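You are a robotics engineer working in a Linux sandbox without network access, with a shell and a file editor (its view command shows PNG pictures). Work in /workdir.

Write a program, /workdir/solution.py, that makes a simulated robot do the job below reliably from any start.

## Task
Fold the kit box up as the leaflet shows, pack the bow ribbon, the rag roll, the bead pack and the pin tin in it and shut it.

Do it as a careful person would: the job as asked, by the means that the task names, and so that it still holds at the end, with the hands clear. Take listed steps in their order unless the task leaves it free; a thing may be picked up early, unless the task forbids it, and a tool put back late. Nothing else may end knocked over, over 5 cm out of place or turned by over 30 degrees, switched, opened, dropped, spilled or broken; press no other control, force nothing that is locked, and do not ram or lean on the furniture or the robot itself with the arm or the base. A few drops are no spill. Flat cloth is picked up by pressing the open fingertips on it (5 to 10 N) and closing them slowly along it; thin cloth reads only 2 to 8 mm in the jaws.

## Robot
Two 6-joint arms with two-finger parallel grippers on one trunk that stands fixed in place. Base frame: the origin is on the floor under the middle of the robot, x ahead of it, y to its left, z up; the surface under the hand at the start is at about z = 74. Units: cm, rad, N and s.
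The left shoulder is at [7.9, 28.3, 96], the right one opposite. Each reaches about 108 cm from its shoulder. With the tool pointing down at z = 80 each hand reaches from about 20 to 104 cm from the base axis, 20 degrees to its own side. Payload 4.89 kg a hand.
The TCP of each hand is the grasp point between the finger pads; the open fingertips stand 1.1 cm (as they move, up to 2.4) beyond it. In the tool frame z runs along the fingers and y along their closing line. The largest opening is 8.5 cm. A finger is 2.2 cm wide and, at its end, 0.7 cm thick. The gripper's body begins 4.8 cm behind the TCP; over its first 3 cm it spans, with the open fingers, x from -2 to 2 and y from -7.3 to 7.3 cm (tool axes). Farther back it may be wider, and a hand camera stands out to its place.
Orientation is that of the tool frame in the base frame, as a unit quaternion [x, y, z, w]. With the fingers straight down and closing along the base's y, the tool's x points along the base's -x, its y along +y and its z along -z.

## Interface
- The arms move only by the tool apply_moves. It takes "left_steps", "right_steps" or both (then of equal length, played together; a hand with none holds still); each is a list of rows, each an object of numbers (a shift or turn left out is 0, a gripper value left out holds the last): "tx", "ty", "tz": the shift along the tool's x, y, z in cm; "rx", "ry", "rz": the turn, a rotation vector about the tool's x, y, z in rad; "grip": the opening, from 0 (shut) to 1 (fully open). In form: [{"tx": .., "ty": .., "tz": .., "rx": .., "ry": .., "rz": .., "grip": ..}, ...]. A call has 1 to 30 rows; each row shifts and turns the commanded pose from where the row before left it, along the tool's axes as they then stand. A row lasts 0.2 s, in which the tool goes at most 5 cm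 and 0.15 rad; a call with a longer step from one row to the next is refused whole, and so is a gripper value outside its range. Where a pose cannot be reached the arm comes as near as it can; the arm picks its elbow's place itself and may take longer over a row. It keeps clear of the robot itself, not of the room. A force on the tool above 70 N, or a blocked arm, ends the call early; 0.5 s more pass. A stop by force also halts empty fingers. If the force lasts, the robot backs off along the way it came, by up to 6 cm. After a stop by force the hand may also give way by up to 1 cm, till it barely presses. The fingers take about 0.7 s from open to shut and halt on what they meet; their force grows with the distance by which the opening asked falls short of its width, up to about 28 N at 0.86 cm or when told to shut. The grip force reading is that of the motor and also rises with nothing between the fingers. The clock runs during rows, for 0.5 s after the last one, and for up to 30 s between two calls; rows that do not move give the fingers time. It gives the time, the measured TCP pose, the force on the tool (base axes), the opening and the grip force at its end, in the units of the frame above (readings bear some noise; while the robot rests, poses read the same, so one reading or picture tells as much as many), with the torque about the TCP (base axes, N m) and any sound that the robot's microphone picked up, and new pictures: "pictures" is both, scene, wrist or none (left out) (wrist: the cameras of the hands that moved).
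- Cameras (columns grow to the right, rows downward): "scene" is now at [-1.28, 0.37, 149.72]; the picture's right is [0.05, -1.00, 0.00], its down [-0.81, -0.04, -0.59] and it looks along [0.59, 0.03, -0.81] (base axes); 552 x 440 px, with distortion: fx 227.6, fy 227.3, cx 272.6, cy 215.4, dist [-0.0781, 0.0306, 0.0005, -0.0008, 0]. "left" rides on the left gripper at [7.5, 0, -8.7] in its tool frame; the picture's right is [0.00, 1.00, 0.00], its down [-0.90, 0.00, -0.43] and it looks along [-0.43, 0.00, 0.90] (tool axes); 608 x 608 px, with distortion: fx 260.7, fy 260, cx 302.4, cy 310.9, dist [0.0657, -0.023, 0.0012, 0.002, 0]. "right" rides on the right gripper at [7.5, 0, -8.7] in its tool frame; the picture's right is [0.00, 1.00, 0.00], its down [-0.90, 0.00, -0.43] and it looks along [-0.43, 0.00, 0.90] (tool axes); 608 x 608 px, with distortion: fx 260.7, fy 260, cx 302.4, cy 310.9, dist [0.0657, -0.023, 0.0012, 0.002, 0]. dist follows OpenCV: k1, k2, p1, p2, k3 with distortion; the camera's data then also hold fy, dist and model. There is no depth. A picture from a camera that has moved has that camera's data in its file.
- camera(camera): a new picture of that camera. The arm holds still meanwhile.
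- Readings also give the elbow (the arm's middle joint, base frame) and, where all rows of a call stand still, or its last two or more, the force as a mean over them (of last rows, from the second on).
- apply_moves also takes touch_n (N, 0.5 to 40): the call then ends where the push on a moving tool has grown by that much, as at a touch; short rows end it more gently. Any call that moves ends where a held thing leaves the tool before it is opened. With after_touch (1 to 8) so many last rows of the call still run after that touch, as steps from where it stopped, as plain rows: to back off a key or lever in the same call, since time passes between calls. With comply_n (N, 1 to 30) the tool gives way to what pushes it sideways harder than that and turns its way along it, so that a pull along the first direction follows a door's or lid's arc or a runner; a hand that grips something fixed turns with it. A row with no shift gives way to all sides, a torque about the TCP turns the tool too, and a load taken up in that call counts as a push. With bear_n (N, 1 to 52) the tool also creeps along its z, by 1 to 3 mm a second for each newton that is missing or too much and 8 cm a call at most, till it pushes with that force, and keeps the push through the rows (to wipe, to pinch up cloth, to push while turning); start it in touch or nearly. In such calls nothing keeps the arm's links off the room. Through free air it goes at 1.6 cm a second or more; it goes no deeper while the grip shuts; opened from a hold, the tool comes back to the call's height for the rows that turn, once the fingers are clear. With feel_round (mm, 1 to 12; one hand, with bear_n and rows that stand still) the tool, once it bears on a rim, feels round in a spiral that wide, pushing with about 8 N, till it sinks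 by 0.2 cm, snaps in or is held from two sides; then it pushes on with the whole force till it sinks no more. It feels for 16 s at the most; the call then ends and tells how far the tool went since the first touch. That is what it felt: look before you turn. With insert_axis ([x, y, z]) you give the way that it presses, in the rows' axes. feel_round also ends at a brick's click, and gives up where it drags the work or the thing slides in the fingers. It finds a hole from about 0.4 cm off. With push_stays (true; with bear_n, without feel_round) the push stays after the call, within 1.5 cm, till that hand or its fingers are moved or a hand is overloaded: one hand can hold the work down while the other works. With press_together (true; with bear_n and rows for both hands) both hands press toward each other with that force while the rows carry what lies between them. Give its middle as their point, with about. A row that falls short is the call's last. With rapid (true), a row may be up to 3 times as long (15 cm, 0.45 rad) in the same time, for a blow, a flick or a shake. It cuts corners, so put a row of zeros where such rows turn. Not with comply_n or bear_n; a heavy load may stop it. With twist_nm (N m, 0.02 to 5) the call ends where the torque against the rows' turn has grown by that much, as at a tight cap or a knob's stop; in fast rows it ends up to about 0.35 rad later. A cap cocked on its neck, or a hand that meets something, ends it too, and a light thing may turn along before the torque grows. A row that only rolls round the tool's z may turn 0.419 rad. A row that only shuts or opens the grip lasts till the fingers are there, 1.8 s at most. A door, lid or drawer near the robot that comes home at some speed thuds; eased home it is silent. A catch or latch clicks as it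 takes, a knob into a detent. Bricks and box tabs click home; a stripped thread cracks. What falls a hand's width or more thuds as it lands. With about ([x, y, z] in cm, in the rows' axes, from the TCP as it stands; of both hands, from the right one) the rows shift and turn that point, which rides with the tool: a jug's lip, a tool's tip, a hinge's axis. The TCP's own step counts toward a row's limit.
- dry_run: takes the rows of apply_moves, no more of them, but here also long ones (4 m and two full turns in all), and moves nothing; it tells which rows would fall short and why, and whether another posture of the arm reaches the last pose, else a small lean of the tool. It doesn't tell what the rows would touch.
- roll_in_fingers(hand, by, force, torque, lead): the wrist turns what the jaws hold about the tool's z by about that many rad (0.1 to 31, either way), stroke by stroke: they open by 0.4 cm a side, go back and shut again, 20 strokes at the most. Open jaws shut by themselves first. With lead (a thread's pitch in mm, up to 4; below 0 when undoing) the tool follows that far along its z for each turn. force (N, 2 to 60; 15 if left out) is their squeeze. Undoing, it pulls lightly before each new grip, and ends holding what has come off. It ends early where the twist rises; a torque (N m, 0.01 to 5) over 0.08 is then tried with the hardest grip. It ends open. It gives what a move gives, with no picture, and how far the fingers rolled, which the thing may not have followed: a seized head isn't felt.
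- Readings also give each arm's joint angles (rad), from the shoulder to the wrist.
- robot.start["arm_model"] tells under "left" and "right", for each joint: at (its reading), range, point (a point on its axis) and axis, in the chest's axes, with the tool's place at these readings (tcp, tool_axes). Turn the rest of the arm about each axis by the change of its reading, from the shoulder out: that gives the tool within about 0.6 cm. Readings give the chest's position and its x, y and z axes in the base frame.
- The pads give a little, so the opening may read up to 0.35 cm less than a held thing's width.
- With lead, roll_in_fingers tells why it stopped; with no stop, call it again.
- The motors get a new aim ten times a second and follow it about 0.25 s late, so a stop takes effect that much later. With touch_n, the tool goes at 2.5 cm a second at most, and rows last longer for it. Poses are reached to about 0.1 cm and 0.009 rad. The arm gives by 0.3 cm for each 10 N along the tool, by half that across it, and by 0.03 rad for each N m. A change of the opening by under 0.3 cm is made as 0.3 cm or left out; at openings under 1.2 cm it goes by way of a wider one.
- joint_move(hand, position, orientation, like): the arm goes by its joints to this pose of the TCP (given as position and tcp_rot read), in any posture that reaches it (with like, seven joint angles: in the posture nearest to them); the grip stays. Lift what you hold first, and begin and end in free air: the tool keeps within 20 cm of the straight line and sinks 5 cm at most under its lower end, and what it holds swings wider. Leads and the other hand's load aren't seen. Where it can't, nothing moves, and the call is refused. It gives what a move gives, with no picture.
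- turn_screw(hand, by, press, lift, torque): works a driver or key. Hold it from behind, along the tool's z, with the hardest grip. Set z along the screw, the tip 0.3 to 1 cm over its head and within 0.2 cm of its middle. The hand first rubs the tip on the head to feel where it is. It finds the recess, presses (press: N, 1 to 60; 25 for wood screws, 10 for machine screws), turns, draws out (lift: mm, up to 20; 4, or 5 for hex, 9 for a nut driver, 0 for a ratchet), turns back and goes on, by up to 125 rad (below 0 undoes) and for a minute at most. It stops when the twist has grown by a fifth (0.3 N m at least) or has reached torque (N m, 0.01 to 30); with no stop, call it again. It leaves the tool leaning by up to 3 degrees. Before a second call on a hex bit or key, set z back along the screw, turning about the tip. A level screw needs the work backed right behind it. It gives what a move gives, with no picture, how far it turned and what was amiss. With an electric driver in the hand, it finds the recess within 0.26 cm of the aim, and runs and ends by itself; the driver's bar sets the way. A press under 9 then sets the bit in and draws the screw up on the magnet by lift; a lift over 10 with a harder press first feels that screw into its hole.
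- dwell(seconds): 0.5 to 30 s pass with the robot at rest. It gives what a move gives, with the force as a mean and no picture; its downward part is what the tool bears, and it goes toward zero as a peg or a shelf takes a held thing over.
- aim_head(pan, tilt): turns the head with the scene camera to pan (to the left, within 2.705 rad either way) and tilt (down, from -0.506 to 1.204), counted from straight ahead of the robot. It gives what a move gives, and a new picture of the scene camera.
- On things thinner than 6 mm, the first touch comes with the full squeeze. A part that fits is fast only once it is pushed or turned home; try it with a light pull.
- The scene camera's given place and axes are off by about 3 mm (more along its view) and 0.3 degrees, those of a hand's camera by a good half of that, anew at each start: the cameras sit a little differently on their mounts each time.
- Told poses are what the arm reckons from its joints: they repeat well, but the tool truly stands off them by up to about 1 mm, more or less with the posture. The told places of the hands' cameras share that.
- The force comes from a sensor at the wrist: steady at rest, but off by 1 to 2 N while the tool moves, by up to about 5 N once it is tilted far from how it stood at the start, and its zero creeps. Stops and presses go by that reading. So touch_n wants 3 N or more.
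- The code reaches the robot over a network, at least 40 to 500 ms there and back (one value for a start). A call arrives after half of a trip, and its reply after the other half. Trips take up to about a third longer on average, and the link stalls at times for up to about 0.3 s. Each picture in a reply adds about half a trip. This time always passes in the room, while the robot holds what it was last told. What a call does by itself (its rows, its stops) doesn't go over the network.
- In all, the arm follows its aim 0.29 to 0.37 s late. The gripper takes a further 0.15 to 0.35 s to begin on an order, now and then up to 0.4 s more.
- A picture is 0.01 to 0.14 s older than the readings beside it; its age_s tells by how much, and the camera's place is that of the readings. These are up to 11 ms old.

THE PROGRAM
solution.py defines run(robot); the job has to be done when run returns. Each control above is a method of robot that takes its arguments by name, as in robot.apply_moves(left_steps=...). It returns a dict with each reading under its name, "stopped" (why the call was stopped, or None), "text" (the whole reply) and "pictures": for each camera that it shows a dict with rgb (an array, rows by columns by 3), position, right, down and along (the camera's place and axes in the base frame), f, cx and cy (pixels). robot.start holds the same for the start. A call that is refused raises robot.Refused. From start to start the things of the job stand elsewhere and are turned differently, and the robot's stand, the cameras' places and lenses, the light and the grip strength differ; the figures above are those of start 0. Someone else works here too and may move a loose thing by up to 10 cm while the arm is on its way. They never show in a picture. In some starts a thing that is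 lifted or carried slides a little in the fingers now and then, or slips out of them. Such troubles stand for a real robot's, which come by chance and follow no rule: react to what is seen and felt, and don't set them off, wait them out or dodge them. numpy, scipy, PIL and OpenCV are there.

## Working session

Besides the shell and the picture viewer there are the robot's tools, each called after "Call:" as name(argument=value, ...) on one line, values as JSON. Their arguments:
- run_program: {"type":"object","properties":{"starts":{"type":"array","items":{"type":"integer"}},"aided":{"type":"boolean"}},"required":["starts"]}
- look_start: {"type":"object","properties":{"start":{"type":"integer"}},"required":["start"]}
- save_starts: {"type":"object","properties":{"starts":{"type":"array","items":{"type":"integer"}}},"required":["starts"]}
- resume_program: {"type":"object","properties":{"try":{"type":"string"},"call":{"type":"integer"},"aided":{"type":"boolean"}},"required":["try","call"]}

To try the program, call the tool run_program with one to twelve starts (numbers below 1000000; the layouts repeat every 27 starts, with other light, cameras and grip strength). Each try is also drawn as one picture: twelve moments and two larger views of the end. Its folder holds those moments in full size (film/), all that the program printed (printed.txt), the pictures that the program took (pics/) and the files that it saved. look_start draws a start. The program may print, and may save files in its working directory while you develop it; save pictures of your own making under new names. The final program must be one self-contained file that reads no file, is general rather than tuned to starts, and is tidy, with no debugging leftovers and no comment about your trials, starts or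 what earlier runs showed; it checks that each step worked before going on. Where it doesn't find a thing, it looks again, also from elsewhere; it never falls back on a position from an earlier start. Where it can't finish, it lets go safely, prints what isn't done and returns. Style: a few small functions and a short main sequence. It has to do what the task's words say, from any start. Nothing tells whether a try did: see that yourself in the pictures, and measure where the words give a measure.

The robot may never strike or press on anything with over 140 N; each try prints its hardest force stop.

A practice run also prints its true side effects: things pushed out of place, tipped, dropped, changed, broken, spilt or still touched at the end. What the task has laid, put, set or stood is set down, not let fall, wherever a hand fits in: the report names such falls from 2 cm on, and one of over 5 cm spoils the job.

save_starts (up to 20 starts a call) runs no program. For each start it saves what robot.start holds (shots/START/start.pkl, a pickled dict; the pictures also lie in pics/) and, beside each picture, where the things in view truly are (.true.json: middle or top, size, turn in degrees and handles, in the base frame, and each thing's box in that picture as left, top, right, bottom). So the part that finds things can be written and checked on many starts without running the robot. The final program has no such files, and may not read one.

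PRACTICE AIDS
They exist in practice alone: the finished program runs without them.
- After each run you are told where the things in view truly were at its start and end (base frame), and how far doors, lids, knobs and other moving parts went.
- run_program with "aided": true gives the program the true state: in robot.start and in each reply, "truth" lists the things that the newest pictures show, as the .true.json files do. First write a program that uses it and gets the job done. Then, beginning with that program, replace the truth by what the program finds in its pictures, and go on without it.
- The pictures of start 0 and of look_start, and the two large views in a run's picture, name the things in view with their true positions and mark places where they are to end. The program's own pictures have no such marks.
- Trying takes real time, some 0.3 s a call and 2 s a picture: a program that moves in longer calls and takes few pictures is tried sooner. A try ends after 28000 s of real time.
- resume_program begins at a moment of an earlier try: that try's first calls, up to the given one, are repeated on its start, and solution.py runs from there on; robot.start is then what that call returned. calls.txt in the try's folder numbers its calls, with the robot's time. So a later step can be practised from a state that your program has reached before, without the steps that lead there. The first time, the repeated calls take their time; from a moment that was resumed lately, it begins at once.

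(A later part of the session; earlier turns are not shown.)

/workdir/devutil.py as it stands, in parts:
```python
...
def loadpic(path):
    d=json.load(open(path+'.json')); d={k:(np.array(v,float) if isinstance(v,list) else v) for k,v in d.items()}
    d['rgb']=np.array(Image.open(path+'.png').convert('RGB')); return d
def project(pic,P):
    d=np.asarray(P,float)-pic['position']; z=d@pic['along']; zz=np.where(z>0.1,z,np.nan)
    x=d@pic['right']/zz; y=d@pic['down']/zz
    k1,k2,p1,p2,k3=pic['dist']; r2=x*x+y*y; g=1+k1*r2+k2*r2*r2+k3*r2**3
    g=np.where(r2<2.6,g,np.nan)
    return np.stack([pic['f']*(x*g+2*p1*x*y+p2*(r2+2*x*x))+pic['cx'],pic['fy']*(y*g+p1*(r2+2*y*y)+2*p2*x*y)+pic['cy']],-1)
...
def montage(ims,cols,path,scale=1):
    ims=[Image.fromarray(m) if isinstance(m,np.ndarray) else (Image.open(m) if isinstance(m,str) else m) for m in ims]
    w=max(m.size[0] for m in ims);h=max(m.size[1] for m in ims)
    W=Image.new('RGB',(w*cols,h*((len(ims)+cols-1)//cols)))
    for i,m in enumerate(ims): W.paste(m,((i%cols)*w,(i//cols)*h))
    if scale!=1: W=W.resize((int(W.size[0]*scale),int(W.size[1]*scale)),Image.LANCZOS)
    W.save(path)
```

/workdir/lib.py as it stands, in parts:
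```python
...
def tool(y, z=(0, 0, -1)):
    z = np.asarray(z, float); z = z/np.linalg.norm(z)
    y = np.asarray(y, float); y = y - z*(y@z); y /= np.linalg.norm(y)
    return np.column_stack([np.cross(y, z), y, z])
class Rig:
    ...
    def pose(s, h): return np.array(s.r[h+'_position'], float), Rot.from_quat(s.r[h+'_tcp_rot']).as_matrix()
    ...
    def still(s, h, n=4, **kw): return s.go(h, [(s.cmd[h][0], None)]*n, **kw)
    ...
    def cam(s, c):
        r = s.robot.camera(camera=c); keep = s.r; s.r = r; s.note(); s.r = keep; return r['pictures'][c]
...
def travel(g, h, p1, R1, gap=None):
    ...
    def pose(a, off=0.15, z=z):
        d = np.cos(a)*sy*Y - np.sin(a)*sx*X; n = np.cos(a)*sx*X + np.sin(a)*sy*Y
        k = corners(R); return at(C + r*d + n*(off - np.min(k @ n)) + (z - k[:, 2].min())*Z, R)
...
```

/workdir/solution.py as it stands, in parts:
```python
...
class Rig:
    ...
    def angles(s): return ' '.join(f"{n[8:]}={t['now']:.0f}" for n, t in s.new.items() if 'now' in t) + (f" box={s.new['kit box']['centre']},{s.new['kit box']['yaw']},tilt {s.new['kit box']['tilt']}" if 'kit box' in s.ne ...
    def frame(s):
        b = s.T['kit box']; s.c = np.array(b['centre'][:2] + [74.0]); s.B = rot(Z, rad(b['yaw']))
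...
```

View /workdir/runs/021_start14/film.png

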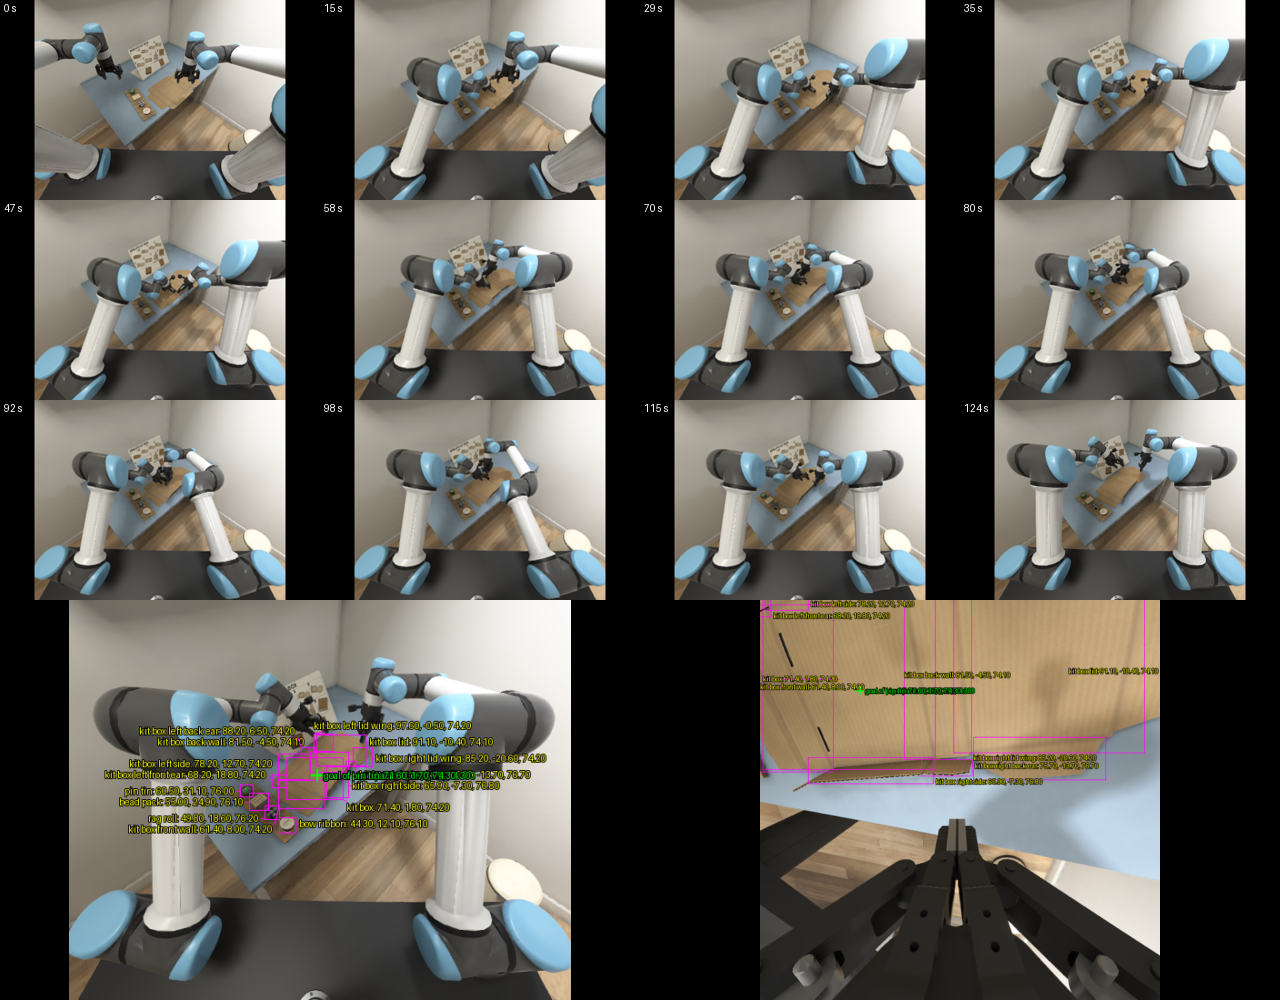

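```bash
cd /workdir && cat > exp.py <<'E'
def run(robot):
    g = Rig(robot)
    Rr = tool(-X, [0, 0.9, 0.43]); 
    if Rr[2, 0] < 0: Rr = tool(X, [0, 0.9, 0.43])
    travel(g, 'right', np.array([45., -14, 112]), Rr, 8.5)
    for R, gap in ((tool(Y), 8.5), (tool(Y), 0), (tool(X), 0), (tool(X), 8.5)):
        travel(g, 'left', np.array([45., 14, 104]), R, gap); g.still('left', 5); g.cam('right'); print(g.pose('left'))
    travel(g, 'left', np.array([45., 35, 104]), tool(Y), 0)
    travel(g, 'right', np.array([45., -20, 104]), tool(Y), 8.5)
    travel(g, 'right', np.array([38., -50, 90]), tool(Y, [-0.5, 0, -1]), 8.5); g.cam('right')
E
cat lib.py exp.py > solution.py
```

```text
(no output)
```

Call:
run_program(starts=[14])

```text
start 14: the program ran to its end; ended at 52 s after 19 calls; force stops 0; side effects: none; picture: runs/022_start14/film.png
truly, at the start (base frame, cm): kit box middle [69.3, -9.6, 74.1], turned -134.0 degrees; bow ribbon middle [44.9, 9.8, 76.1], turned -54.0 degrees; kit box inside top [69.4, -9.7, 74.3], turned -134.0 degrees; rag roll middle [51.8, 14.8, 76.2], turned -54.0 degrees; bead pack middle [58.5, 19.6, 76.1], turned -54.0 degrees; pin tin middle [65.2, 24.4, 76.0], turned -54.0 degrees; kit box right front ear middle [52.0, -10.7, 74.1], turned to -0.0 degrees (shut 90.0, open 0.0); kit box right side middle [60.4, -18.8, 74.1], turned to -0.0 degrees (shut 90.0, open 0.0); kit box front wall middle [60.8, -1.4, 74.1], turned to -0.0 degrees (shut 90.0, open 0.0); kit box wall top middle [58.6, 0.7, 74.1], turned to -0.0 degrees (shut 90.0, open 0.0); kit box right back ear middle [68.9, -26.9, 74.1], turned to 0.0 degrees (shut 90.0, open 0.0); goods board middle [55.1, 17.1, 74.4], turned -54.0 degrees;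 kit box inner wall middle [56.5, 2.7, 74.1], turned to -0.0 degrees (shut 90.0, open 0.0); kit box back wall middle [77.8, -17.8, 74.1], turned to -0.0 degrees (shut 90.0, open 0.0); kit box left front ear middle [69.7, 7.8, 74.1], turned to -0.0 degrees (shut 90.0, open 0.0); kit box left side middle [78.2, -0.3, 74.1], turned to 0.0 degrees (shut 90.0, open 0.0)
truly, at the end (base frame, cm): kit box middle [69.3, -9.6, 74.1], turned -134.0 degrees; bow ribbon middle [44.9, 9.8, 76.1], turned -54.0 degrees; kit box inside top [69.4, -9.7, 74.3], turned -134.0 degrees; rag roll middle [51.8, 14.8, 76.2], turned -54.0 degrees; bead pack middle [58.5, 19.6, 76.1], turned -54.0 degrees; pin tin middle [65.2, 24.4, 76.0], turned -54.0 degrees; goods board middle [55.1, 17.1, 74.4], turned -54.0 degrees; kit box right side middle [60.4, -18.8, 74.1], turned to -0.0 degrees (shut 90.0, open 0.0); kit box right back ear middle [68.9, -26.9, 74.1], turned to 0.0 degrees (shut 90.0, open 0.0); kit box right front ear middle [52.0, -10.7, 74.1], turned to -0.0 degrees (shut 90.0, open 0.0)
truly, parts that move: kit box right front ear turns from 90 (shut) to 0 (open) degrees: -0 at the start, -0 to -0 on the way, -0 at the end; kit box right side turns from 90 (shut) to 0 (open) degrees: -0 at the start, -0 to -0 on the way, -0 at the end; kit box front wall turns from 90 (shut) to 0 (open) degrees: -0 at the start, -0 to -0 on the way, -0 at the end; kit box wall top turns from 90 (shut) to 0 (open) degrees: -0 at the start, -0 to -0 on the way, -0 at the end; kit box right back ear turns from 90 (shut) to 0 (open) degrees: 0 at the start, 0 to 0 on the way, 0 at the end; kit box inner wall turns from 90 (shut) to 0 (open) degrees: -0 at the start, -0 to -0 on the way, -0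 at the end; kit box back wall turns from 90 (shut) to 0 (open) degrees: -0 at the start, -0 to -0 on the way, -0 at the end; kit box left front ear turns from 90 (shut) to 0 (open) degrees: -0 at the start, -0 to -0 on the way, -0 at the end
(array([ 45.  ,  13.97, 104.02]), array([[-1.,  0.,  0.],
       [ 0.,  1.,  0.],
       [ 0.,  0., -1.]]))
(array([ 45.  ,  13.97, 104.02]), array([[-1.,  0.,  0.],
       [ 0.,  1.,  0.],
       [ 0.,  0., -1.]]))
(array([ 45.  ,  13.97, 104.03]), array([[-0.,  1., -0.],
       [ 1.,  0., -0.],
       [ 0., -0., -1.]]))
(array([ 45.  ,  13.97, 104.03]), array([[-0.,  1., -0.],
       [ 1.,  0., -0.],
       [ 0., -0., -1.]]))
```

```bash
cd /workdir && python3 -c "
from devutil import *
import glob
d=sorted(glob.glob('runs/*'))[-1]
f=sorted(glob.glob(d+'/pics/*right.png'))[1:]
ims=[]
for p in f[:4]:
    pic=loadpic(p[:-4]); ppc=12
    xs=np.arange(-20,20,1/ppc); zs=np.arange(40,-5,-1/ppc); Xg,Zg=np.meshgrid(xs,zs)
    uv=np.nan_to_num(project(pic,np.stack([45+Xg,14+0*Xg,104+Zg],-1)),nan=-9).astype(np.float32)
    im=cv2.remap(pic['rgb'],uv[...,0],uv[...,1],cv2.INTER_CUBIC)
    im=(255*(im/255.)**0.6).astype(np.uint8)
    for x in range(-20,20,2):
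        for z in range(-4,40,2): cv2.circle(im,((x+20)*ppc,(40-z)*ppc),2 if x%10==0 and z%10==0 else 1,(255,0,0),-1)
    ims.append(im)
montage(ims+[f[4]],3,'m1.png')"
```

```text
(no output)
```

View /workdir/m1.png

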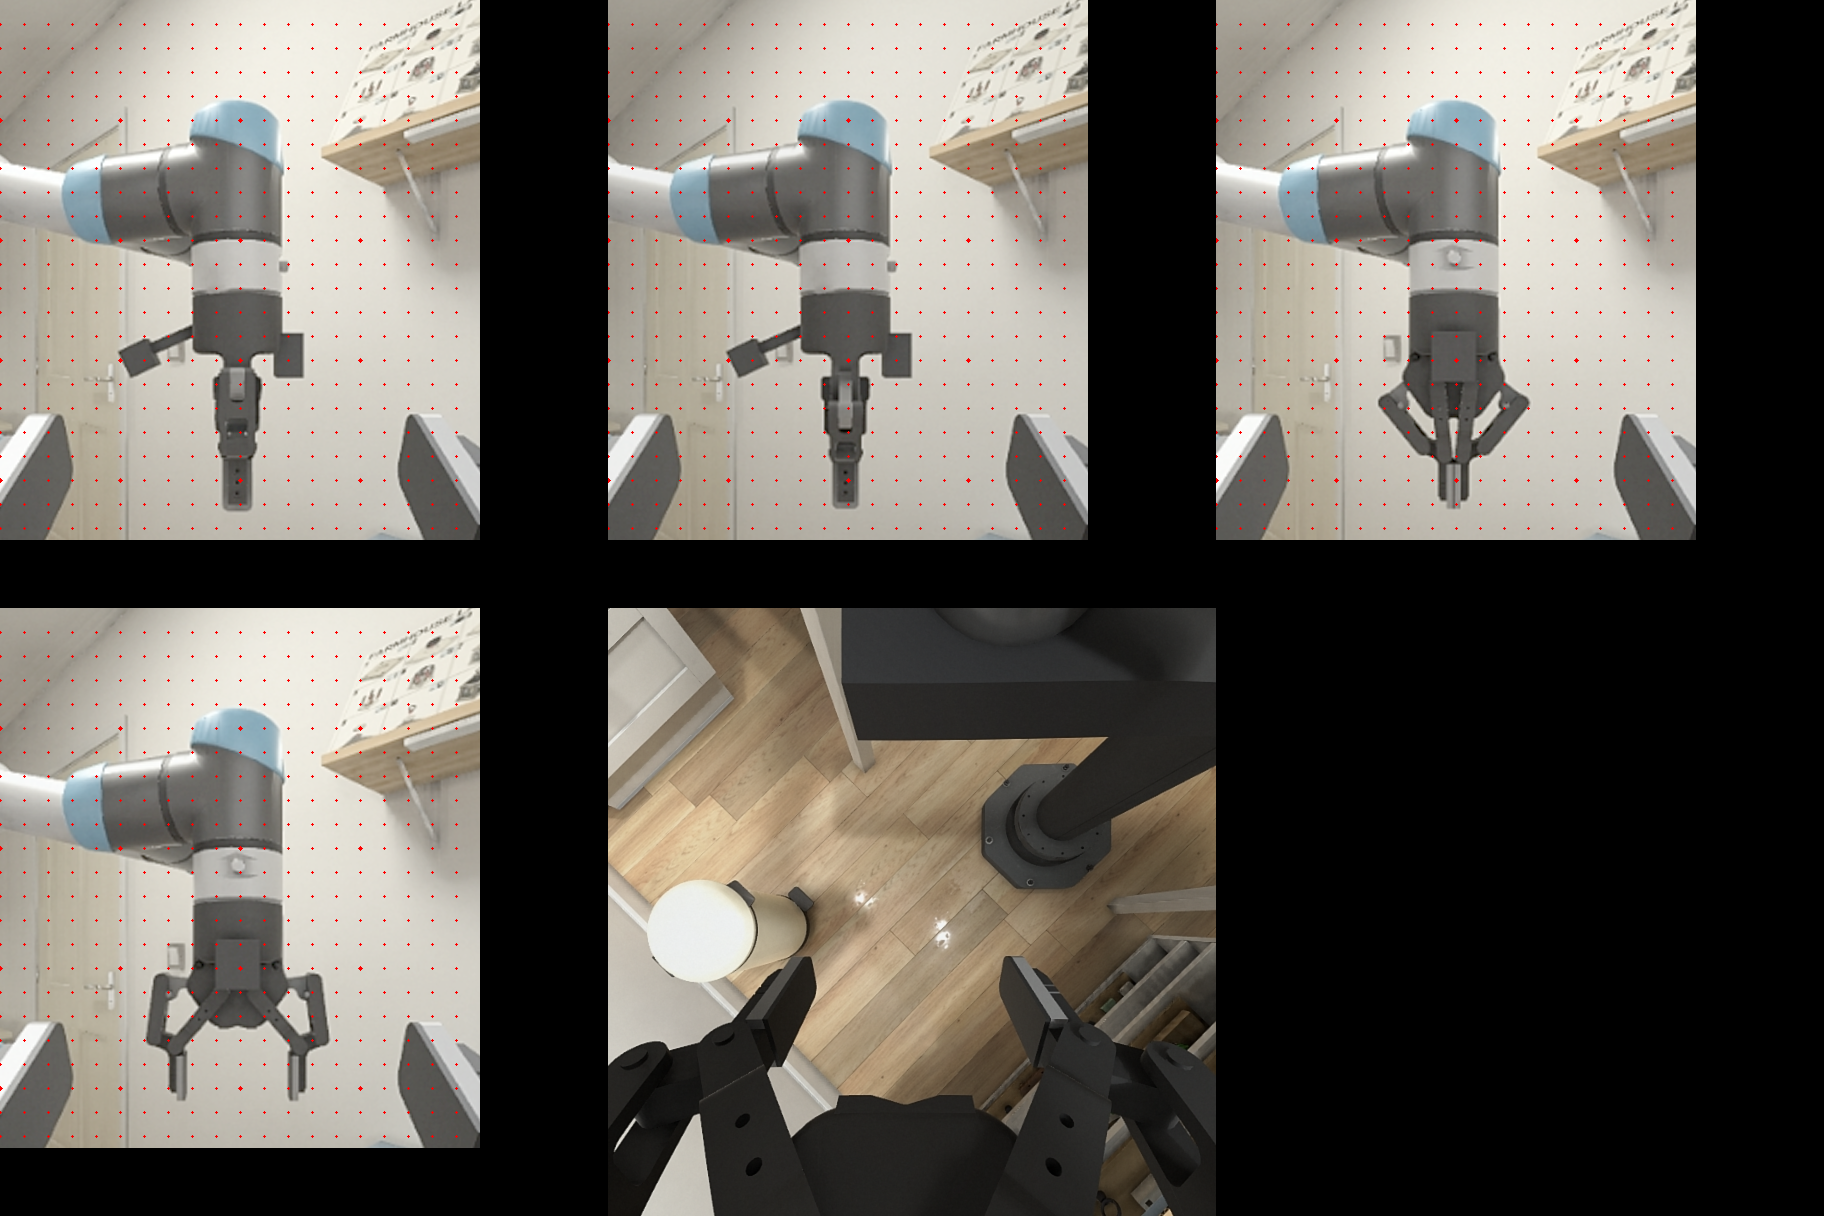

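```bash
mkdir -p /workdir/src && cd /workdir && cat > src/a_geom.py <<'E'
"""Fold the kit box, pack the four goods and shut the lid.

One hand pins the card to the table while the other sweeps a panel past its
place, so that it springs back to the wanted angle.  Units: cm, degrees, N.
"""
import itertools

import cv2
import numpy as np
from scipy import ndimage, sparse
from scipy.optimize import least_squares
from scipy.sparse.csgraph import dijkstra
from scipy.spatial import cKDTree
from scipy.spatial.distance import cdist
from scipy.spatial.transform import Rotation

X, Y, Z = np.eye(3)
TABLE = 74.0
SIDE = {'left': 1, 'right': -1}
OTHER = {'left': 'right', 'right': 'left'}


class Failed(Exception):
    """A step cannot be done."""


# ---------------------------------------------------------------- geometry

def sin(a):
    return np.sin(np.radians(a))


def cos(a):
    return np.cos(np.radians(a))


def unit(v):
    return v / np.linalg.norm(v, axis=-1, keepdims=True)


def rot(axis, angle):
    x, y, z = axis
    k = np.array([[0, -z, y], [z, 0, -x], [-y, x, 0]])
    return np.eye(3) + sin(angle) * k + (1 - cos(angle)) * k @ k


def heading(angle):
    return cos(angle) * X + sin(angle) * Y


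def upright(x):
    """Tool axes with the fingers down and the camera toward x."""
    return np.column_stack([x, np.cross(-Z, x), -Z])


def tip_length(gap):
    """How far the fingertips stand beyond the TCP."""
    return 0.96 * np.sqrt(5.715 ** 2 - (gap / 2 - 0.49) ** 2) - 3.042


def tip_corners(R, gap=0.0):
    half = gap / 2 + 0.5
    return np.array([[1.1, half, 0], [1.1, -half, 0], [-1.1, half, 0], [-1.1, -half, 0]]) @ R.T


def raised(pose, by):
    """A pose is (point between the fingertips, tool axes, opening)."""
    return pose[0] + by * Z, pose[1], pose[2]


def stack(poses):
    return tuple(np.array(part, float) for part in zip(*poses))


# ---------------------------------------------------------------- arm model

def shoulder(hand):
    return np.array([6.0, 42.0 * SIDE[hand], 96.0])


def wrist_axes(hand, tip, z, gap):
    """Wrist centre, normal of the arm's plane and axis of the fifth joint."""
    w = tip - (24.2 + tip_length(gap))[:, None] * z
    v = w - shoulder(hand)
    a = np.arctan2(v[:, 1], v[:, 0]) + np.arcsin(np.clip(13.4 * SIDE[hand] / np.hypot(v[:, 0], v[:, 1]), -1, 1))
    n = np.column_stack([-np.sin(a), np.cos(a), 0 * a])
    return w, n, unit(np.cross(z, n))


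def wrist_roll(hand, tip, R, gap):
    e = wrist_axes(hand, tip, R[:, :, 2], gap)[2]
    return np.arctan2((e * R[:, :, 1]).sum(1), -(e * R[:, :, 0]).sum(1))


# Spheres of the hand: x, y, z in the tool's axes, radius, and how y follows the opening.
FINGER = [(0, 0.3, 1.3, 0.8, 0.5), (0, 0.5, -0.3, 1.0, 0.5), (0, 1.3, -2.6, 1.5, 0.47),
          (0, 3.2, -4.6, 1.6, 0.33), (0, 5.0, -6.5, 1.6, 0.14), (0, 2.2, -9.0, 2.5, 0.25)]
HAND = np.array([(x, s * y, z, r, s * k) for x, y, z, r, k in FINGER for s in (1, -1)]
                + [(0, 0, -6.8, 2.4, 0), (8.5, 0, -10.2, 2.2, 0), (5.3, 0, -11.7, 1.4, 0), (-3.8, 0, -10.4, 2.4, 0)]
                + [(0, 0, z, 4.1, 0) for z in (-13, -16.5, -20, -24, -28)])
TIPS = 4
RADII = np.r_[HAND[:, 3], [4.3] * 6, [4.6] * 8, [6.2] * 9]


def arm_spheres(hand, poses):
    """Sphere centres from the fingertips to the shoulder, and the room left in the joints."""
    tip, R, gap = stack(poses)
    z, side, home = R[:, :, 2], SIDE[hand], shoulder(hand)
    local = np.repeat(HAND[None, :, :3], len(tip), 0)
    local[:, :, 1] += gap[:, None] * HAND[:, 4]
    local[:, :, 2] -= np.where(HAND[:, 2] > -5, 2.4, tip_length(gap)[:, None])
    w, n, e = wrist_axes(hand, tip, z, gap)
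    inward = -side * n
    wrist = w - 10 * e - 12.7 * inward
    v = wrist - 0.7 * inward - home
    far = np.linalg.norm(v, axis=1)
    along = np.clip((far ** 2 + 42.5 ** 2 - 39.2 ** 2) / (2 * far), -42.5, 42.5)
    elbow = home + unit(v) * along[:, None] + np.cross(unit(v), n) * np.sqrt(42.5 ** 2 - along ** 2)[:, None]
    links = [w - 6 * e, w - 11.5 * e] + [wrist + k * inward for k in (8.5, 4, 0, -2)]
    links += [wrist + (elbow - wrist) * t for t in np.linspace(0.12, 0.88, 8)]
    links += [elbow, elbow + 7 * inward] + [elbow + (home - elbow) * t + 13.8 * inward for t in np.linspace(0, 1, 6)]
    links.append(home + 0 * w)
    centres = np.concatenate([tip[:, None] + local @ R.transpose(0, 2, 1), np.stack(links, 1)], 1)
    roll = np.abs(wrist_roll(hand, tip, R, gap))
    return centres, np.min([81.0 - far, far - 17, 20 * (2.98 - roll)], 0)


def apart(a, b, ra=RADII, rb=RADII):
    """Least distance between two sets of spheres, each for several poses."""
    gaps = cdist(a.reshape(-1, 3), b.reshape(-1, 3)) - np.tile(ra, len(a))[:, None] - np.tile(rb, len(b))
    return gaps.min()


def blend(hand, a, b):
    """Poses from a to b on a straight line, rolling the wrist the way that its joint allows."""
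    tip, R, gap = stack([a, b])
    roll = wrist_roll(hand, tip, R, gap)
    turn = abs(roll[1] - roll[0]) + np.linalg.norm(R[1, :, 2] - R[0, :, 2])
    t = np.linspace(0, 1, 2 + int(max(np.linalg.norm(tip[1] - tip[0]) / 3.3, turn / 0.1)))
    tips = tip[0] + np.outer(t, tip[1] - tip[0])
    z = unit(R[0, :, 2] + np.outer(t, R[1, :, 2] - R[0, :, 2]))
    gaps = np.full(len(t), gap[1])
    back = -wrist_axes(hand, tips, z, gaps)[2]
    f = (roll[0] + t * (roll[1] - roll[0]))[:, None]
    x = np.cos(f) * back + np.sin(f) * np.cross(z, back)
    return list(zip(tips, np.stack([x, np.cross(z, x), z], 2), gaps))[1:-1] + [b]


# ---------------------------------------------------------------- the box

def box_panels():
    """name: (parent, point on the crease, way from the crease, outline), all on the flat blank."""
    def strip(half, y0, y1):
        return [(-half, y0), (-half, y1), (half, y1), (half, y0)]
    panels = {'base': (None, (0, 0), Y, strip(10.15, -9.16, 9.16)),
              'front': ('base', (0, -9.16), -Y, strip(10, -9.16, -14.46)),
              'top': ('front', (0, -14.46), -Y, strip(10, -14.46, -15.14)),
              'inner': ('top', (0, -15.14), -Y, strip(9.85, -15.14, -20.35)),
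              'back': ('base', (0, 9.16), Y, strip(10, 9.16, 14.45)),
              'lid': ('back', (0, 14.45), Y, strip(9.7, 14.45, 31.75)),
              'flap': ('lid', (0, 31.75), Y, [(-9.3, 31.75), (-8.2, 36.25), (8.2, 36.25), (9.3, 31.75)])}
    wing = [(9.7, 15), (12.3, 17), (13.7, 19), (14.2, 20.5), (14.2, 29.3), (9.7, 31)]
    ear = [(10.4, 8.82), (10.4, 14.7), (14.4, 14.7), (15.4, 12.7), (15.4, 8.82)]
    for name, s in (('left', -1), ('right', 1)):
        panels[name + ' side'] = ('base', (10.15 * s, 0), s * X, [(x * s, y) for x, y in (
            (10.15, -8.82), (15.5, -8.82), (15.5, 8.82), (10.15, 8.82))])
        panels[name + ' wing'] = ('lid', (9.7 * s, 24.5), s * X, [(x * s, y) for x, y in wing])
        for end, t in (('front', -1), ('back', 1)):
            panels[f'{name} {end} ear'] = (name + ' side', (12.9 * s, 8.82 * t), t * Y, [(x * s, y * t) for x, y in ear])
    return {name: (parent, np.r_[crease, 0.15], way, np.c_[outline, np.full(len(outline), 0.15)])
            for name, (parent, crease, way, outline) in panels.items()}


PANELS = box_panels()


def folded(name, angles):
    """Turn and shift that take a panel from the flat blank to its place in the box frame."""
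    parent, crease, way, _ = PANELS[name]
    if parent is None:
        return np.eye(3), np.zeros(3)
    R, t = folded(parent, angles)
    turn = rot(np.cross(way, Z), angles[name])
    return R @ turn, R @ (crease - turn @ crease) + t


def on_panel(name, angles, points):
    R, t = folded(name, angles)
    return points @ R.T + t


def trace(outline, step):
    """Points along an open polyline."""
    return np.concatenate([np.linspace(a, b, 2 + int(np.linalg.norm(b - a) / step))
                           for a, b in zip(outline, outline[1:])])


def card_cloud(angles, skip=()):
    """Points on the panels that stand off the table."""
    points = [np.full((1, 3), -99.0)]
    for name, (_, _, _, outline) in PANELS.items():
        if name not in skip:
            middle = outline.mean(0)
            rings = [middle + k * (trace(np.r_[outline, outline[:1]], 0.7) - middle) for k in (1, 0.66, 0.33)]
            points.append(on_panel(name, angles, np.concatenate(rings)))
    points = np.concatenate(points)
    return points[np.abs(points[:, 2]) > 0.8]
E
cat > src/b_rig.py <<'E'


# ---------------------------------------------------------------- the robot and what it knows

class Cell:
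    """The robot with its commanded poses, the box's state and the things to keep clear of."""

    def __init__(self, robot):
        self.robot, self.reply = robot, robot.start
        self.aim = {hand: self.measured(hand) for hand in SIDE}
        self.origin, self.yaw = np.array([0, 0, TABLE]), 0.0
        self.angles = dict.fromkeys(PANELS, 0.0)
        self.fixtures = np.zeros((1, 3))

    def measured(self, hand):
        R = Rotation.from_quat(self.reply[hand + '_tcp_rot']).as_matrix()
        gap = float(np.clip(self.reply[hand + '_finger_gap'], 0, 8.5))
        return self.reply[hand + '_position'] + tip_length(gap) * R[:, 2], R, gap

    def force(self, hand):
        return np.array(self.reply[hand + '_wrist_force'], float)

    def place(self, points):
        """Box frame to base frame."""
        return points @ rot(Z, self.yaw).T + self.origin

    def world(self, poses):
        B = rot(Z, self.yaw)
        return [(B @ tip + self.origin, B @ R, gap) for tip, R, gap in poses]

    def rows(self, hand, poses, step):
        rows = []
        for (tip0, R0, gap0), (tip1, R1, gap1) in zip([self.aim[hand]] + poses, poses):
            shift = tip1 - tip_length(gap1) * R1[:, 2] - tip0 + tip_length(gap0) * R0[:, 2]
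            turn = Rotation.from_matrix(R0.T @ R1).as_rotvec()
            n = 1 + int(max(np.linalg.norm(shift) / step, np.linalg.norm(turn) / 0.145))
            for i in range(n):
                axes = R0 @ Rotation.from_rotvec(turn * i / n).as_matrix()
                values = np.r_[axes.T @ shift / n, turn / n, gap1 / 8.5]
                rows.append(dict(zip(('tx', 'ty', 'tz', 'rx', 'ry', 'rz', 'grip'), map(float, values))))
        return rows

    def move(self, hand, poses, step=4.5, **options):
        """Go through poses of the base frame; tells whether the last one was reached."""
        rows = self.rows(hand, poses, step)
        for i in range(0, len(rows), 30):
            self.reply = self.robot.apply_moves(**{hand + '_steps': rows[i:i + 30]}, **options)
            done = not self.reply['stopped'] and 'out of reach' not in self.reply['text']
            if not done:
                break
        note(self, hand, done, options)
        if done and 'bear_n' not in options:
            self.aim[hand] = poses[-1]
        else:
            tip, R, gap = self.measured(hand)
            self.aim[hand] = tip + (tip_length(poses[-1][2]) - tip_length(gap)) * R[:, 2], R, poses[-1][2]
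        return done

    def work(self, hand, poses, step=4.5, **options):
        """Go through poses of the box frame, all the way."""
        if not self.move(hand, self.world(poses), step, **options):
            raise Failed(f'the {hand} arm was stopped: {self.reply["stopped"] or "out of reach"}')

    def obstacles(self, skip=()):
        return cKDTree(np.r_[self.fixtures, self.place(card_cloud(self.angles, skip))])

    def room(self, hand, poses, obstacles):
        """Spheres of the arm at these poses, and for each pose the least margin to things and joint ends."""
        centres, joints = arm_spheres(hand, poses)
        things = obstacles.query(centres[:, :35], distance_upper_bound=12)[0] - RADII[:35]
        things[:, :TIPS] += 1.0
        table = centres[:, TIPS:, 2] - RADII[TIPS:] - TABLE
        own = np.linalg.norm(centres[:, :23, None] - centres[:, None, 38:], axis=3) - RADII[:23, None] - RADII[38:]
        return centres, np.min([joints, things.min(1), table.min(1), own.min((1, 2)) - 1], 0)

    def travel(self, hand, goal):
        """Go to a pose of the base frame through free air, round the other arm if need be."""
        start, obstacles = self.aim[hand], self.obstacles()
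        other = arm_spheres(OTHER[hand], [self.aim[OTHER[hand]]])[0]

        def clearance(path):
            centres, room = self.room(hand, path, obstacles)
            return min(room.min(), apart(centres, other) - 1)
        wanted = min(1.5, clearance([start]), clearance([goal])) - 0.2
        middle, best = (start[0] + goal[0]) / 2, (-np.inf, None)
        back = unit((shoulder(hand) - middle) * [1, 1, 0])
        detours = [[]] + [[(middle + up * Z + near * back + aside * SIDE[hand] * np.cross(back, Z), R, goal[2])]
                          for aside in (0, 12, 24, -12) for near in (0, 12, -12, 24) for up in (0, 8, 16)
                          for R in (goal[1], start[1])]
        for via in detours:
            stops = [start] + via + [goal]
            path = [pose for a, b in zip(stops, stops[1:]) for pose in blend(hand, a, b)]
            best = max(best, (clearance(path), path), key=lambda item: item[0])
            if best[0] >= wanted:
                break
        if best[0] < min(wanted, 0) - 0.5:
            raise Failed(f'no free way for the {hand} arm')
        if not self.move(hand, best[1]):
            raise Failed(f'the {hand} arm was stopped on its way')

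    def park(self, hand):
        """Swing an arm aside, clear of the box and of the other arm."""
        way = (self.origin - shoulder(hand)) * [1, 1, 0]
        way = rot(Z, 42 * SIDE[hand]) @ unit(way)
        tip = shoulder(hand) + 48 * way + 8 * Z
        self.travel(hand, (tip, upright(-way), self.aim[hand][2]))

    def plan(self, jobs, pins=None, skip=(), fits=lambda job, pin: True):
        """Choose a hand, its path and the other hand's pin with the most room all round.

        jobs and pins are lists of (cost, poses in the box frame, ...).
        """
        def ranked(hand, options, obstacles):
            paths = [self.world(option[1]) for option in options]
            centres, room = self.room(hand, sum(paths, []), obstacles)
            cuts = np.cumsum([len(path) for path in paths])[:-1]
            rated = [(min(r.min(), 2.5) - option[0], r.min(), c[:, :35], option)
                     for option, c, r in zip(options, np.split(centres, cuts), np.split(room, cuts))]
            return sorted(rated, key=lambda item: -item[0])
        best, soft, hard = (-np.inf,), self.obstacles(skip), self.obstacles()
        for hand in SIDE:
            holds = ranked(OTHER[hand], pins, hard)[:150] if pins else []
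            for score, room, centres, job in ranked(hand, jobs, soft)[:80]:
                if not pins and score > best[0]:
                    best = score, room, hand, job, None
                for pin_score, pin_room, pin_centres, pin in holds:
                    least = min(room, pin_room, 2.5)
                    if least - job[0] - pin[0] > best[0] and fits(job, pin):
                        least = min(least, apart(centres, pin_centres, RADII[:35], RADII[:35]) - 0.5)
                        best = max(best, (least - job[0] - pin[0], least, hand, job, pin), key=lambda item: item[0])
        print('   plan', best[2], 'room %.1f' % best[1], best[3][2:], best[4] and best[4][2:])
        if best[1] < -0.3:
            raise Failed('no way to place the hands')
        return best[2:]
E
cat > src/c_fold.py <<'E'


# ---------------------------------------------------------------- folding

def pin_options(spots, gaps=(8.0,)):
    """Open fingertips on the card, leaning about their closing line with the camera on top."""
    options = []
    for (x, y), way, lean, gap in itertools.product(spots, range(0, 360, 30), (10, 25, 38), gaps):
        R = rot(np.cross(Z, heading(way)), lean) @ upright(-heading(way))
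        pose = np.array([x, y, 0.3 + 1.1 * sin(lean)]) - 1.1 * cos(lean) * heading(way), R, gap
        options.append((lean / 100 + (8 - gap) / 10, [pose, raised(pose, 7)], np.array([x, y, 0]), way, lean))
    return options


def press(cell, hand, pose, force=40):
    """Pin the card; the push stays while the other hand works."""
    cell.travel(hand, cell.world([raised(pose, 7)])[0])
    cell.work(hand, [raised(pose, 1.5), raised(pose, 0.05)], step=2)
    down = [float(v) for v in pose[1].T @ -Z]
    cell.move(hand, [cell.aim[hand]] * 8, bear_n=force, push_stays=True, insert_axis=down)


def release(cell, hand, by=7):
    cell.move(hand, [raised(cell.aim[hand], 1.5), raised(cell.aim[hand], by)], step=2)


def pusher(u, camera, sideways, outward=0.0):
    """Axes of shut fingers that push against u with their narrow side."""
    return rot(np.cross(Z, u), outward) @ rot(u, -sideways) @ upright(camera * u)


def leading(point, R, u, normal=np.zeros(3)):
    """Shut fingers with their low leading corner at point and no corner beyond the face there."""
    corners = tip_corners(R)
    reach = corners @ (u + Z)
    corner = corners[reach < reach.min() + 0.02].mean(0)
    return point - corner + normal * max(0, ((corner - corners) @ normal).max()), R, 0.0


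def sweep(crease, u, length, depth, angles, camera, sideways, outward, bite=0.25):
    """Poses that push a panel to these angles, the fingertips depth beyond its edge."""
    poses = []
    for angle in angles:
        along, normal = cos(angle) * u + sin(angle) * Z, sin(angle) * u - cos(angle) * Z
        lean = outward * np.clip((angle - 30) / 60, 0, 1)
        R = pusher(u, camera, sideways, lean)
        if angle + lean < 90:
            edge = crease + length * along + 0.15 * normal - np.interp(angle, [30, 70], [bite, 0.3 * bite]) * u
            poses.append(leading(edge + depth * R[:, 2] / cos(sideways) * 0 - depth * (cos(lean) * Z + sin(lean) * u), R, u))
        else:
            poses.append(leading(crease + (length - depth - 0.1) * along + 0.1 * normal, R, u, normal))
    return poses


def lift_edge(cell, hand, crease, u, length, R, top, push):
    """Push the fingers against a flat panel's edge and carry it up by friction; tells whether it came along."""
    def at(r, z):
        return leading(crease * [1, 1, 0] + r * u + z * Z, R, u)

    def pushing():
        return (cell.force(hand) - idle) @ rot(Z, cell.yaw) @ u
    cell.work(hand, [at(length + 0.8, 1.5), at(length + 0.8, 0.1)] + [at(length + 0.8, 0.1)] * 2, step=2)
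    idle, bite = cell.force(hand), 0.2
    for _ in range(6):
        cell.work(hand, [at(length - bite, -0.25)] * 2, step=0.4)
        if pushing() > push - 2:
            break
        bite += min(0.45, (push - pushing()) / 30)
    f0 = pushing()
    cell.work(hand, [at(length * cos(a) + 0.15 * sin(a) - bite, length * sin(a) - 0.25) for a in np.linspace(0, top, 13)])
    held = pushing() > 2.5
    print('   lift bite %.2f f %.1f -> %.1f' % (bite, f0, pushing()))
    cell.work(hand, [at(length + 0.8, length * sin(top))])
    return held


def fold_up(cell, name, length, over, spots, places):
    """Fold a wall, wing or flap past upright, to over degrees."""
    _, middle, u, _ = PANELS[name]
    across = np.cross(Z, u)
    jobs = []
    for t, camera, sideways, outward in itertools.product(places, (1, -1), (-28, -14, 0, 14, 28), (0, 15, 30)):
        style = camera, sideways, outward
        path = sweep(middle + t * across, u, length + 0.3, 0.3, (0, 60), *style) + sweep(middle + t * across, u, length, 0.9, (110, over), *style)
        jobs.append((abs(sideways) / 60 + abs(t) / 20 + (30 - outward) / 150, path + [raised(path[0], 7), raised(path[1], 6)], middle + t * across, style))
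    family = [n for n in PANELS if name in (n, PANELS[n][0])]
    flat, cell.angles[name] = cell.angles[name], 150
    hand, (_, path, crease, style), (_, (hold, _), *_) = cell.plan(
        jobs, pin_options(spots), family, lambda job, pin: abs((job[2] - pin[2]) @ across) <= 4.5)
    cell.angles[name] = flat
    cell.park(hand)
    press(cell, OTHER[hand], hold)
    cell.travel(hand, cell.world([path[-2]])[0])
    for push in (16, 20, 23):
        if lift_edge(cell, hand, crease, u, length, pusher(u, *style[:2]), 36, push):
            break
    report(cell, hand, 'lifted', name)
    path = sweep(crease, u, length, 0.9, np.linspace(12, over, 26), *style)
    cell.work(hand, [(path[0][0] + 0.9 * u, *path[0][1:]), path[0]], step=0.8)
    cell.work(hand, path)
    report(cell, hand, 'over', name, *family)
    cell.work(hand, sweep(crease, u, length, 0.9, np.linspace(over, 70, 10), *style))
    cell.angles[name] = 90
    release(cell, hand)
    report(cell, hand, 'rest', name, *family)
    release(cell, OTHER[hand])
    cell.park(OTHER[hand])


def ear_path(name, angles, turns, R, spin, height=1.0, off=0.15):
    """Shut fingers on the outside of an ear; with spin they turn with it."""
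    _, crease, way, _ = PANELS[name]
    corner = np.array([10.15 * np.sign(crease[0]), crease[1], 0])
    out = np.sign(crease[0]) * X
    shaft = np.array([[a * x, b * y, z] for x, y, z in ((1.1, 0.5, 0), (1.1, 1.2, -0.8), (1.1, 1.2, -3.8))
                      for a in (1, -1) for b in (1, -1)])
    poses = []
    for turn in turns:
        about = rot(np.cross(out, way), turn)
        axes = about @ R if spin else R
        points = shaft @ axes.T
        lift = height - points[:, 2].min()
        normal = about @ out
        poses.append((corner + 4.3 * about @ way + normal * (off - (points @ normal).min()) + lift * Z, axes, 0.0))
    return poses


def fold_ear(cell, name, over, spots):
    _, crease, way, _ = PANELS[name]
    out, start = np.sign(crease[0]) * X, cell.angles[name]
    styles = [(0.0, pusher(out, camera, 0, 8), True) for camera in (1, -1)]
    styles += [(0.3 + lean / 30, rot(np.cross(Z, heading(a)), lean) @ upright(heading(b)), False)
               for lean in (0, 12) for a in range(0, 360 if lean else 1, 45) for b in range(0, 360, 90)]
    jobs = []
    for cost, R, spin in styles[SPIN]:
        path = ear_path(name, cell.angles, np.linspace(start - 12, over, 7), R, spin)
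        jobs.append((cost, path + [raised(path[0], 7), raised(path[3], 7)], R, spin))
    cell.angles[name] = 120
    hand, (_, path, R, spin), (_, (hold, _), *_) = cell.plan(jobs, pin_options(spots, (8.0, 5.0)), [name, PANELS[name][0]])
    cell.angles[name] = start
    cell.park(hand)
    press(cell, OTHER[hand], hold, 25)
    cell.travel(hand, cell.world([path[-2]])[0])
    cell.work(hand, path[:1], step=2)
    cell.work(hand, ear_path(name, cell.angles, np.linspace(start - 12, over, 29), R, spin))
    report(cell, hand, 'over', name, PANELS[name][0])
    cell.work(hand, ear_path(name, cell.angles, np.linspace(over, 60, 14), R, spin))
    cell.angles[name] = 88
    release(cell, hand)
    report(cell, hand, 'rest', name, PANELS[name][0])
    release(cell, OTHER[hand])
    cell.park(OTHER[hand])
E
cat > src/dev.py <<'E'


# ---------------------------------------------------------------- DEV
np.set_printoptions(precision=2, suppress=True, linewidth=200)
TRUE = {}
TNAME = {'front': 'front wall', 'top': 'wall top', 'inner': 'inner wall', 'back': 'back wall', 'flap': 'lid flap', 'left wing': 'left lid wing', 'right wing': 'right lid wing'}
def absorb(reply):
    tr = reply.get('truth') or []
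    if isinstance(tr, dict): tr = tr.get('things', [])
    new = {t['name']: t for t in tr}; TRUE.update(new); return new
def note(cell, hand, done, options):
    absorb(cell.reply)
    extra = [l for l in cell.reply['text'].split('\n') if not l.startswith(('time', 'left_', 'right_', 'chest', 'head', 'left joints', 'right joints')) and 'changed by as much' not in l]
    if extra and ('bear_n' not in options or not done): print('   !', hand, ' | '.join(extra)[:300])
def report(cell, hand, tag, *names):
    new = absorb(cell.robot.camera(camera=hand)); B = rot(Z, cell.yaw)
    if any('kit box ' + TNAME.get(n, n) not in new for n in names): new.update(absorb(cell.robot.camera(camera=OTHER[hand])))
    print(f"[{cell.reply['time']:.0f}] {tag}:", ' '.join(f"{n}={new['kit box ' + TNAME.get(n, n)]['now']}" for n in dict.fromkeys(names) if 'kit box ' + TNAME.get(n, n) in new),
          'err', (cell.measured(hand)[0] - cell.aim[hand][0]) @ B, 'F', cell.force(hand) @ B, 'gap', cell.reply[hand + '_finger_gap'], *([new['kit box'][k] for k in ('centre', 'yaw', 'tilt')] if 'kit box' in new else []))
def true_state(cell):
    absorb(cell.reply)
    b = TRUE['kit box']; cell.origin = np.array(b['centre'][:2] + [TABLE]); cell.yaw = b['yaw']
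    for n in PANELS:
        t = TRUE.get('kit box ' + TNAME.get(n, n))
        if t: cell.angles[n] = t['now']
def true_fixtures(cell, leaflet):
    pts = [np.array([[16, y, z] for y in range(-58, 59, 2) for z in (72, 76, 80)], float)]
    for n in ('goods board', 'bow ribbon', 'rag roll', 'bead pack', 'pin tin'):
        if n in TRUE:
            t = TRUE[n]; s = t['size']
            pts.append(np.array([[a, b, s[2] / 2] for a in np.linspace(-s[0] / 2, s[0] / 2, 12) for b in np.linspace(-s[1] / 2, s[1] / 2, 30)]) @ rot(Z, t['yaw']).T + t['centre'])
    x, y, yaw = leaflet
    pts.append(np.array([[a, s * 9.65 * (1 - z / 26.5), z] for a in np.linspace(-21, 21, 22) for z in np.linspace(0, 26.5, 15) for s in (1, -1)]) @ rot(Z, yaw).T + [x, y, TABLE])
    cell.fixtures = np.concatenate(pts)
E
cat > exp.py <<'E'
SPIN = slice(None)
def run(robot):
    global SPIN
    cell = Cell(robot); true_state(cell); true_fixtures(cell, (103.5, 10.9, -40))
    cell.park('left'); cell.park('right')
    for name, s in (('right side', 1), ('left side', -1)):
        fold_up(cell, name, 5.35, 160, [(-s*x, y) for x in (0, 2, 4) for y in (-5, -2, 1, 4)], (-5, -2, 0, 2, 5)); true_state(cell)
    for name, SPIN in (('right front ear', slice(0, 2)), ('left front ear', slice(2, None)), ('right back ear', slice(2, None)), ('left back ear', slice(None))):
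        fold_ear(cell, name, 150, [(x, y) for x in (-4, 0, 4) for y in (-14, -3, 3, 14)]); true_state(cell)
E
cat > mk.sh <<'E'
cd /workdir && cat src/[a-c]_*.py src/dev.py exp.py > solution.py && python3 -m pyflakes solution.py 2>/dev/null; python3 -c "import ast;ast.parse(open('solution.py').read())"
E
sh mk.sh
```

```text
(no output)
```

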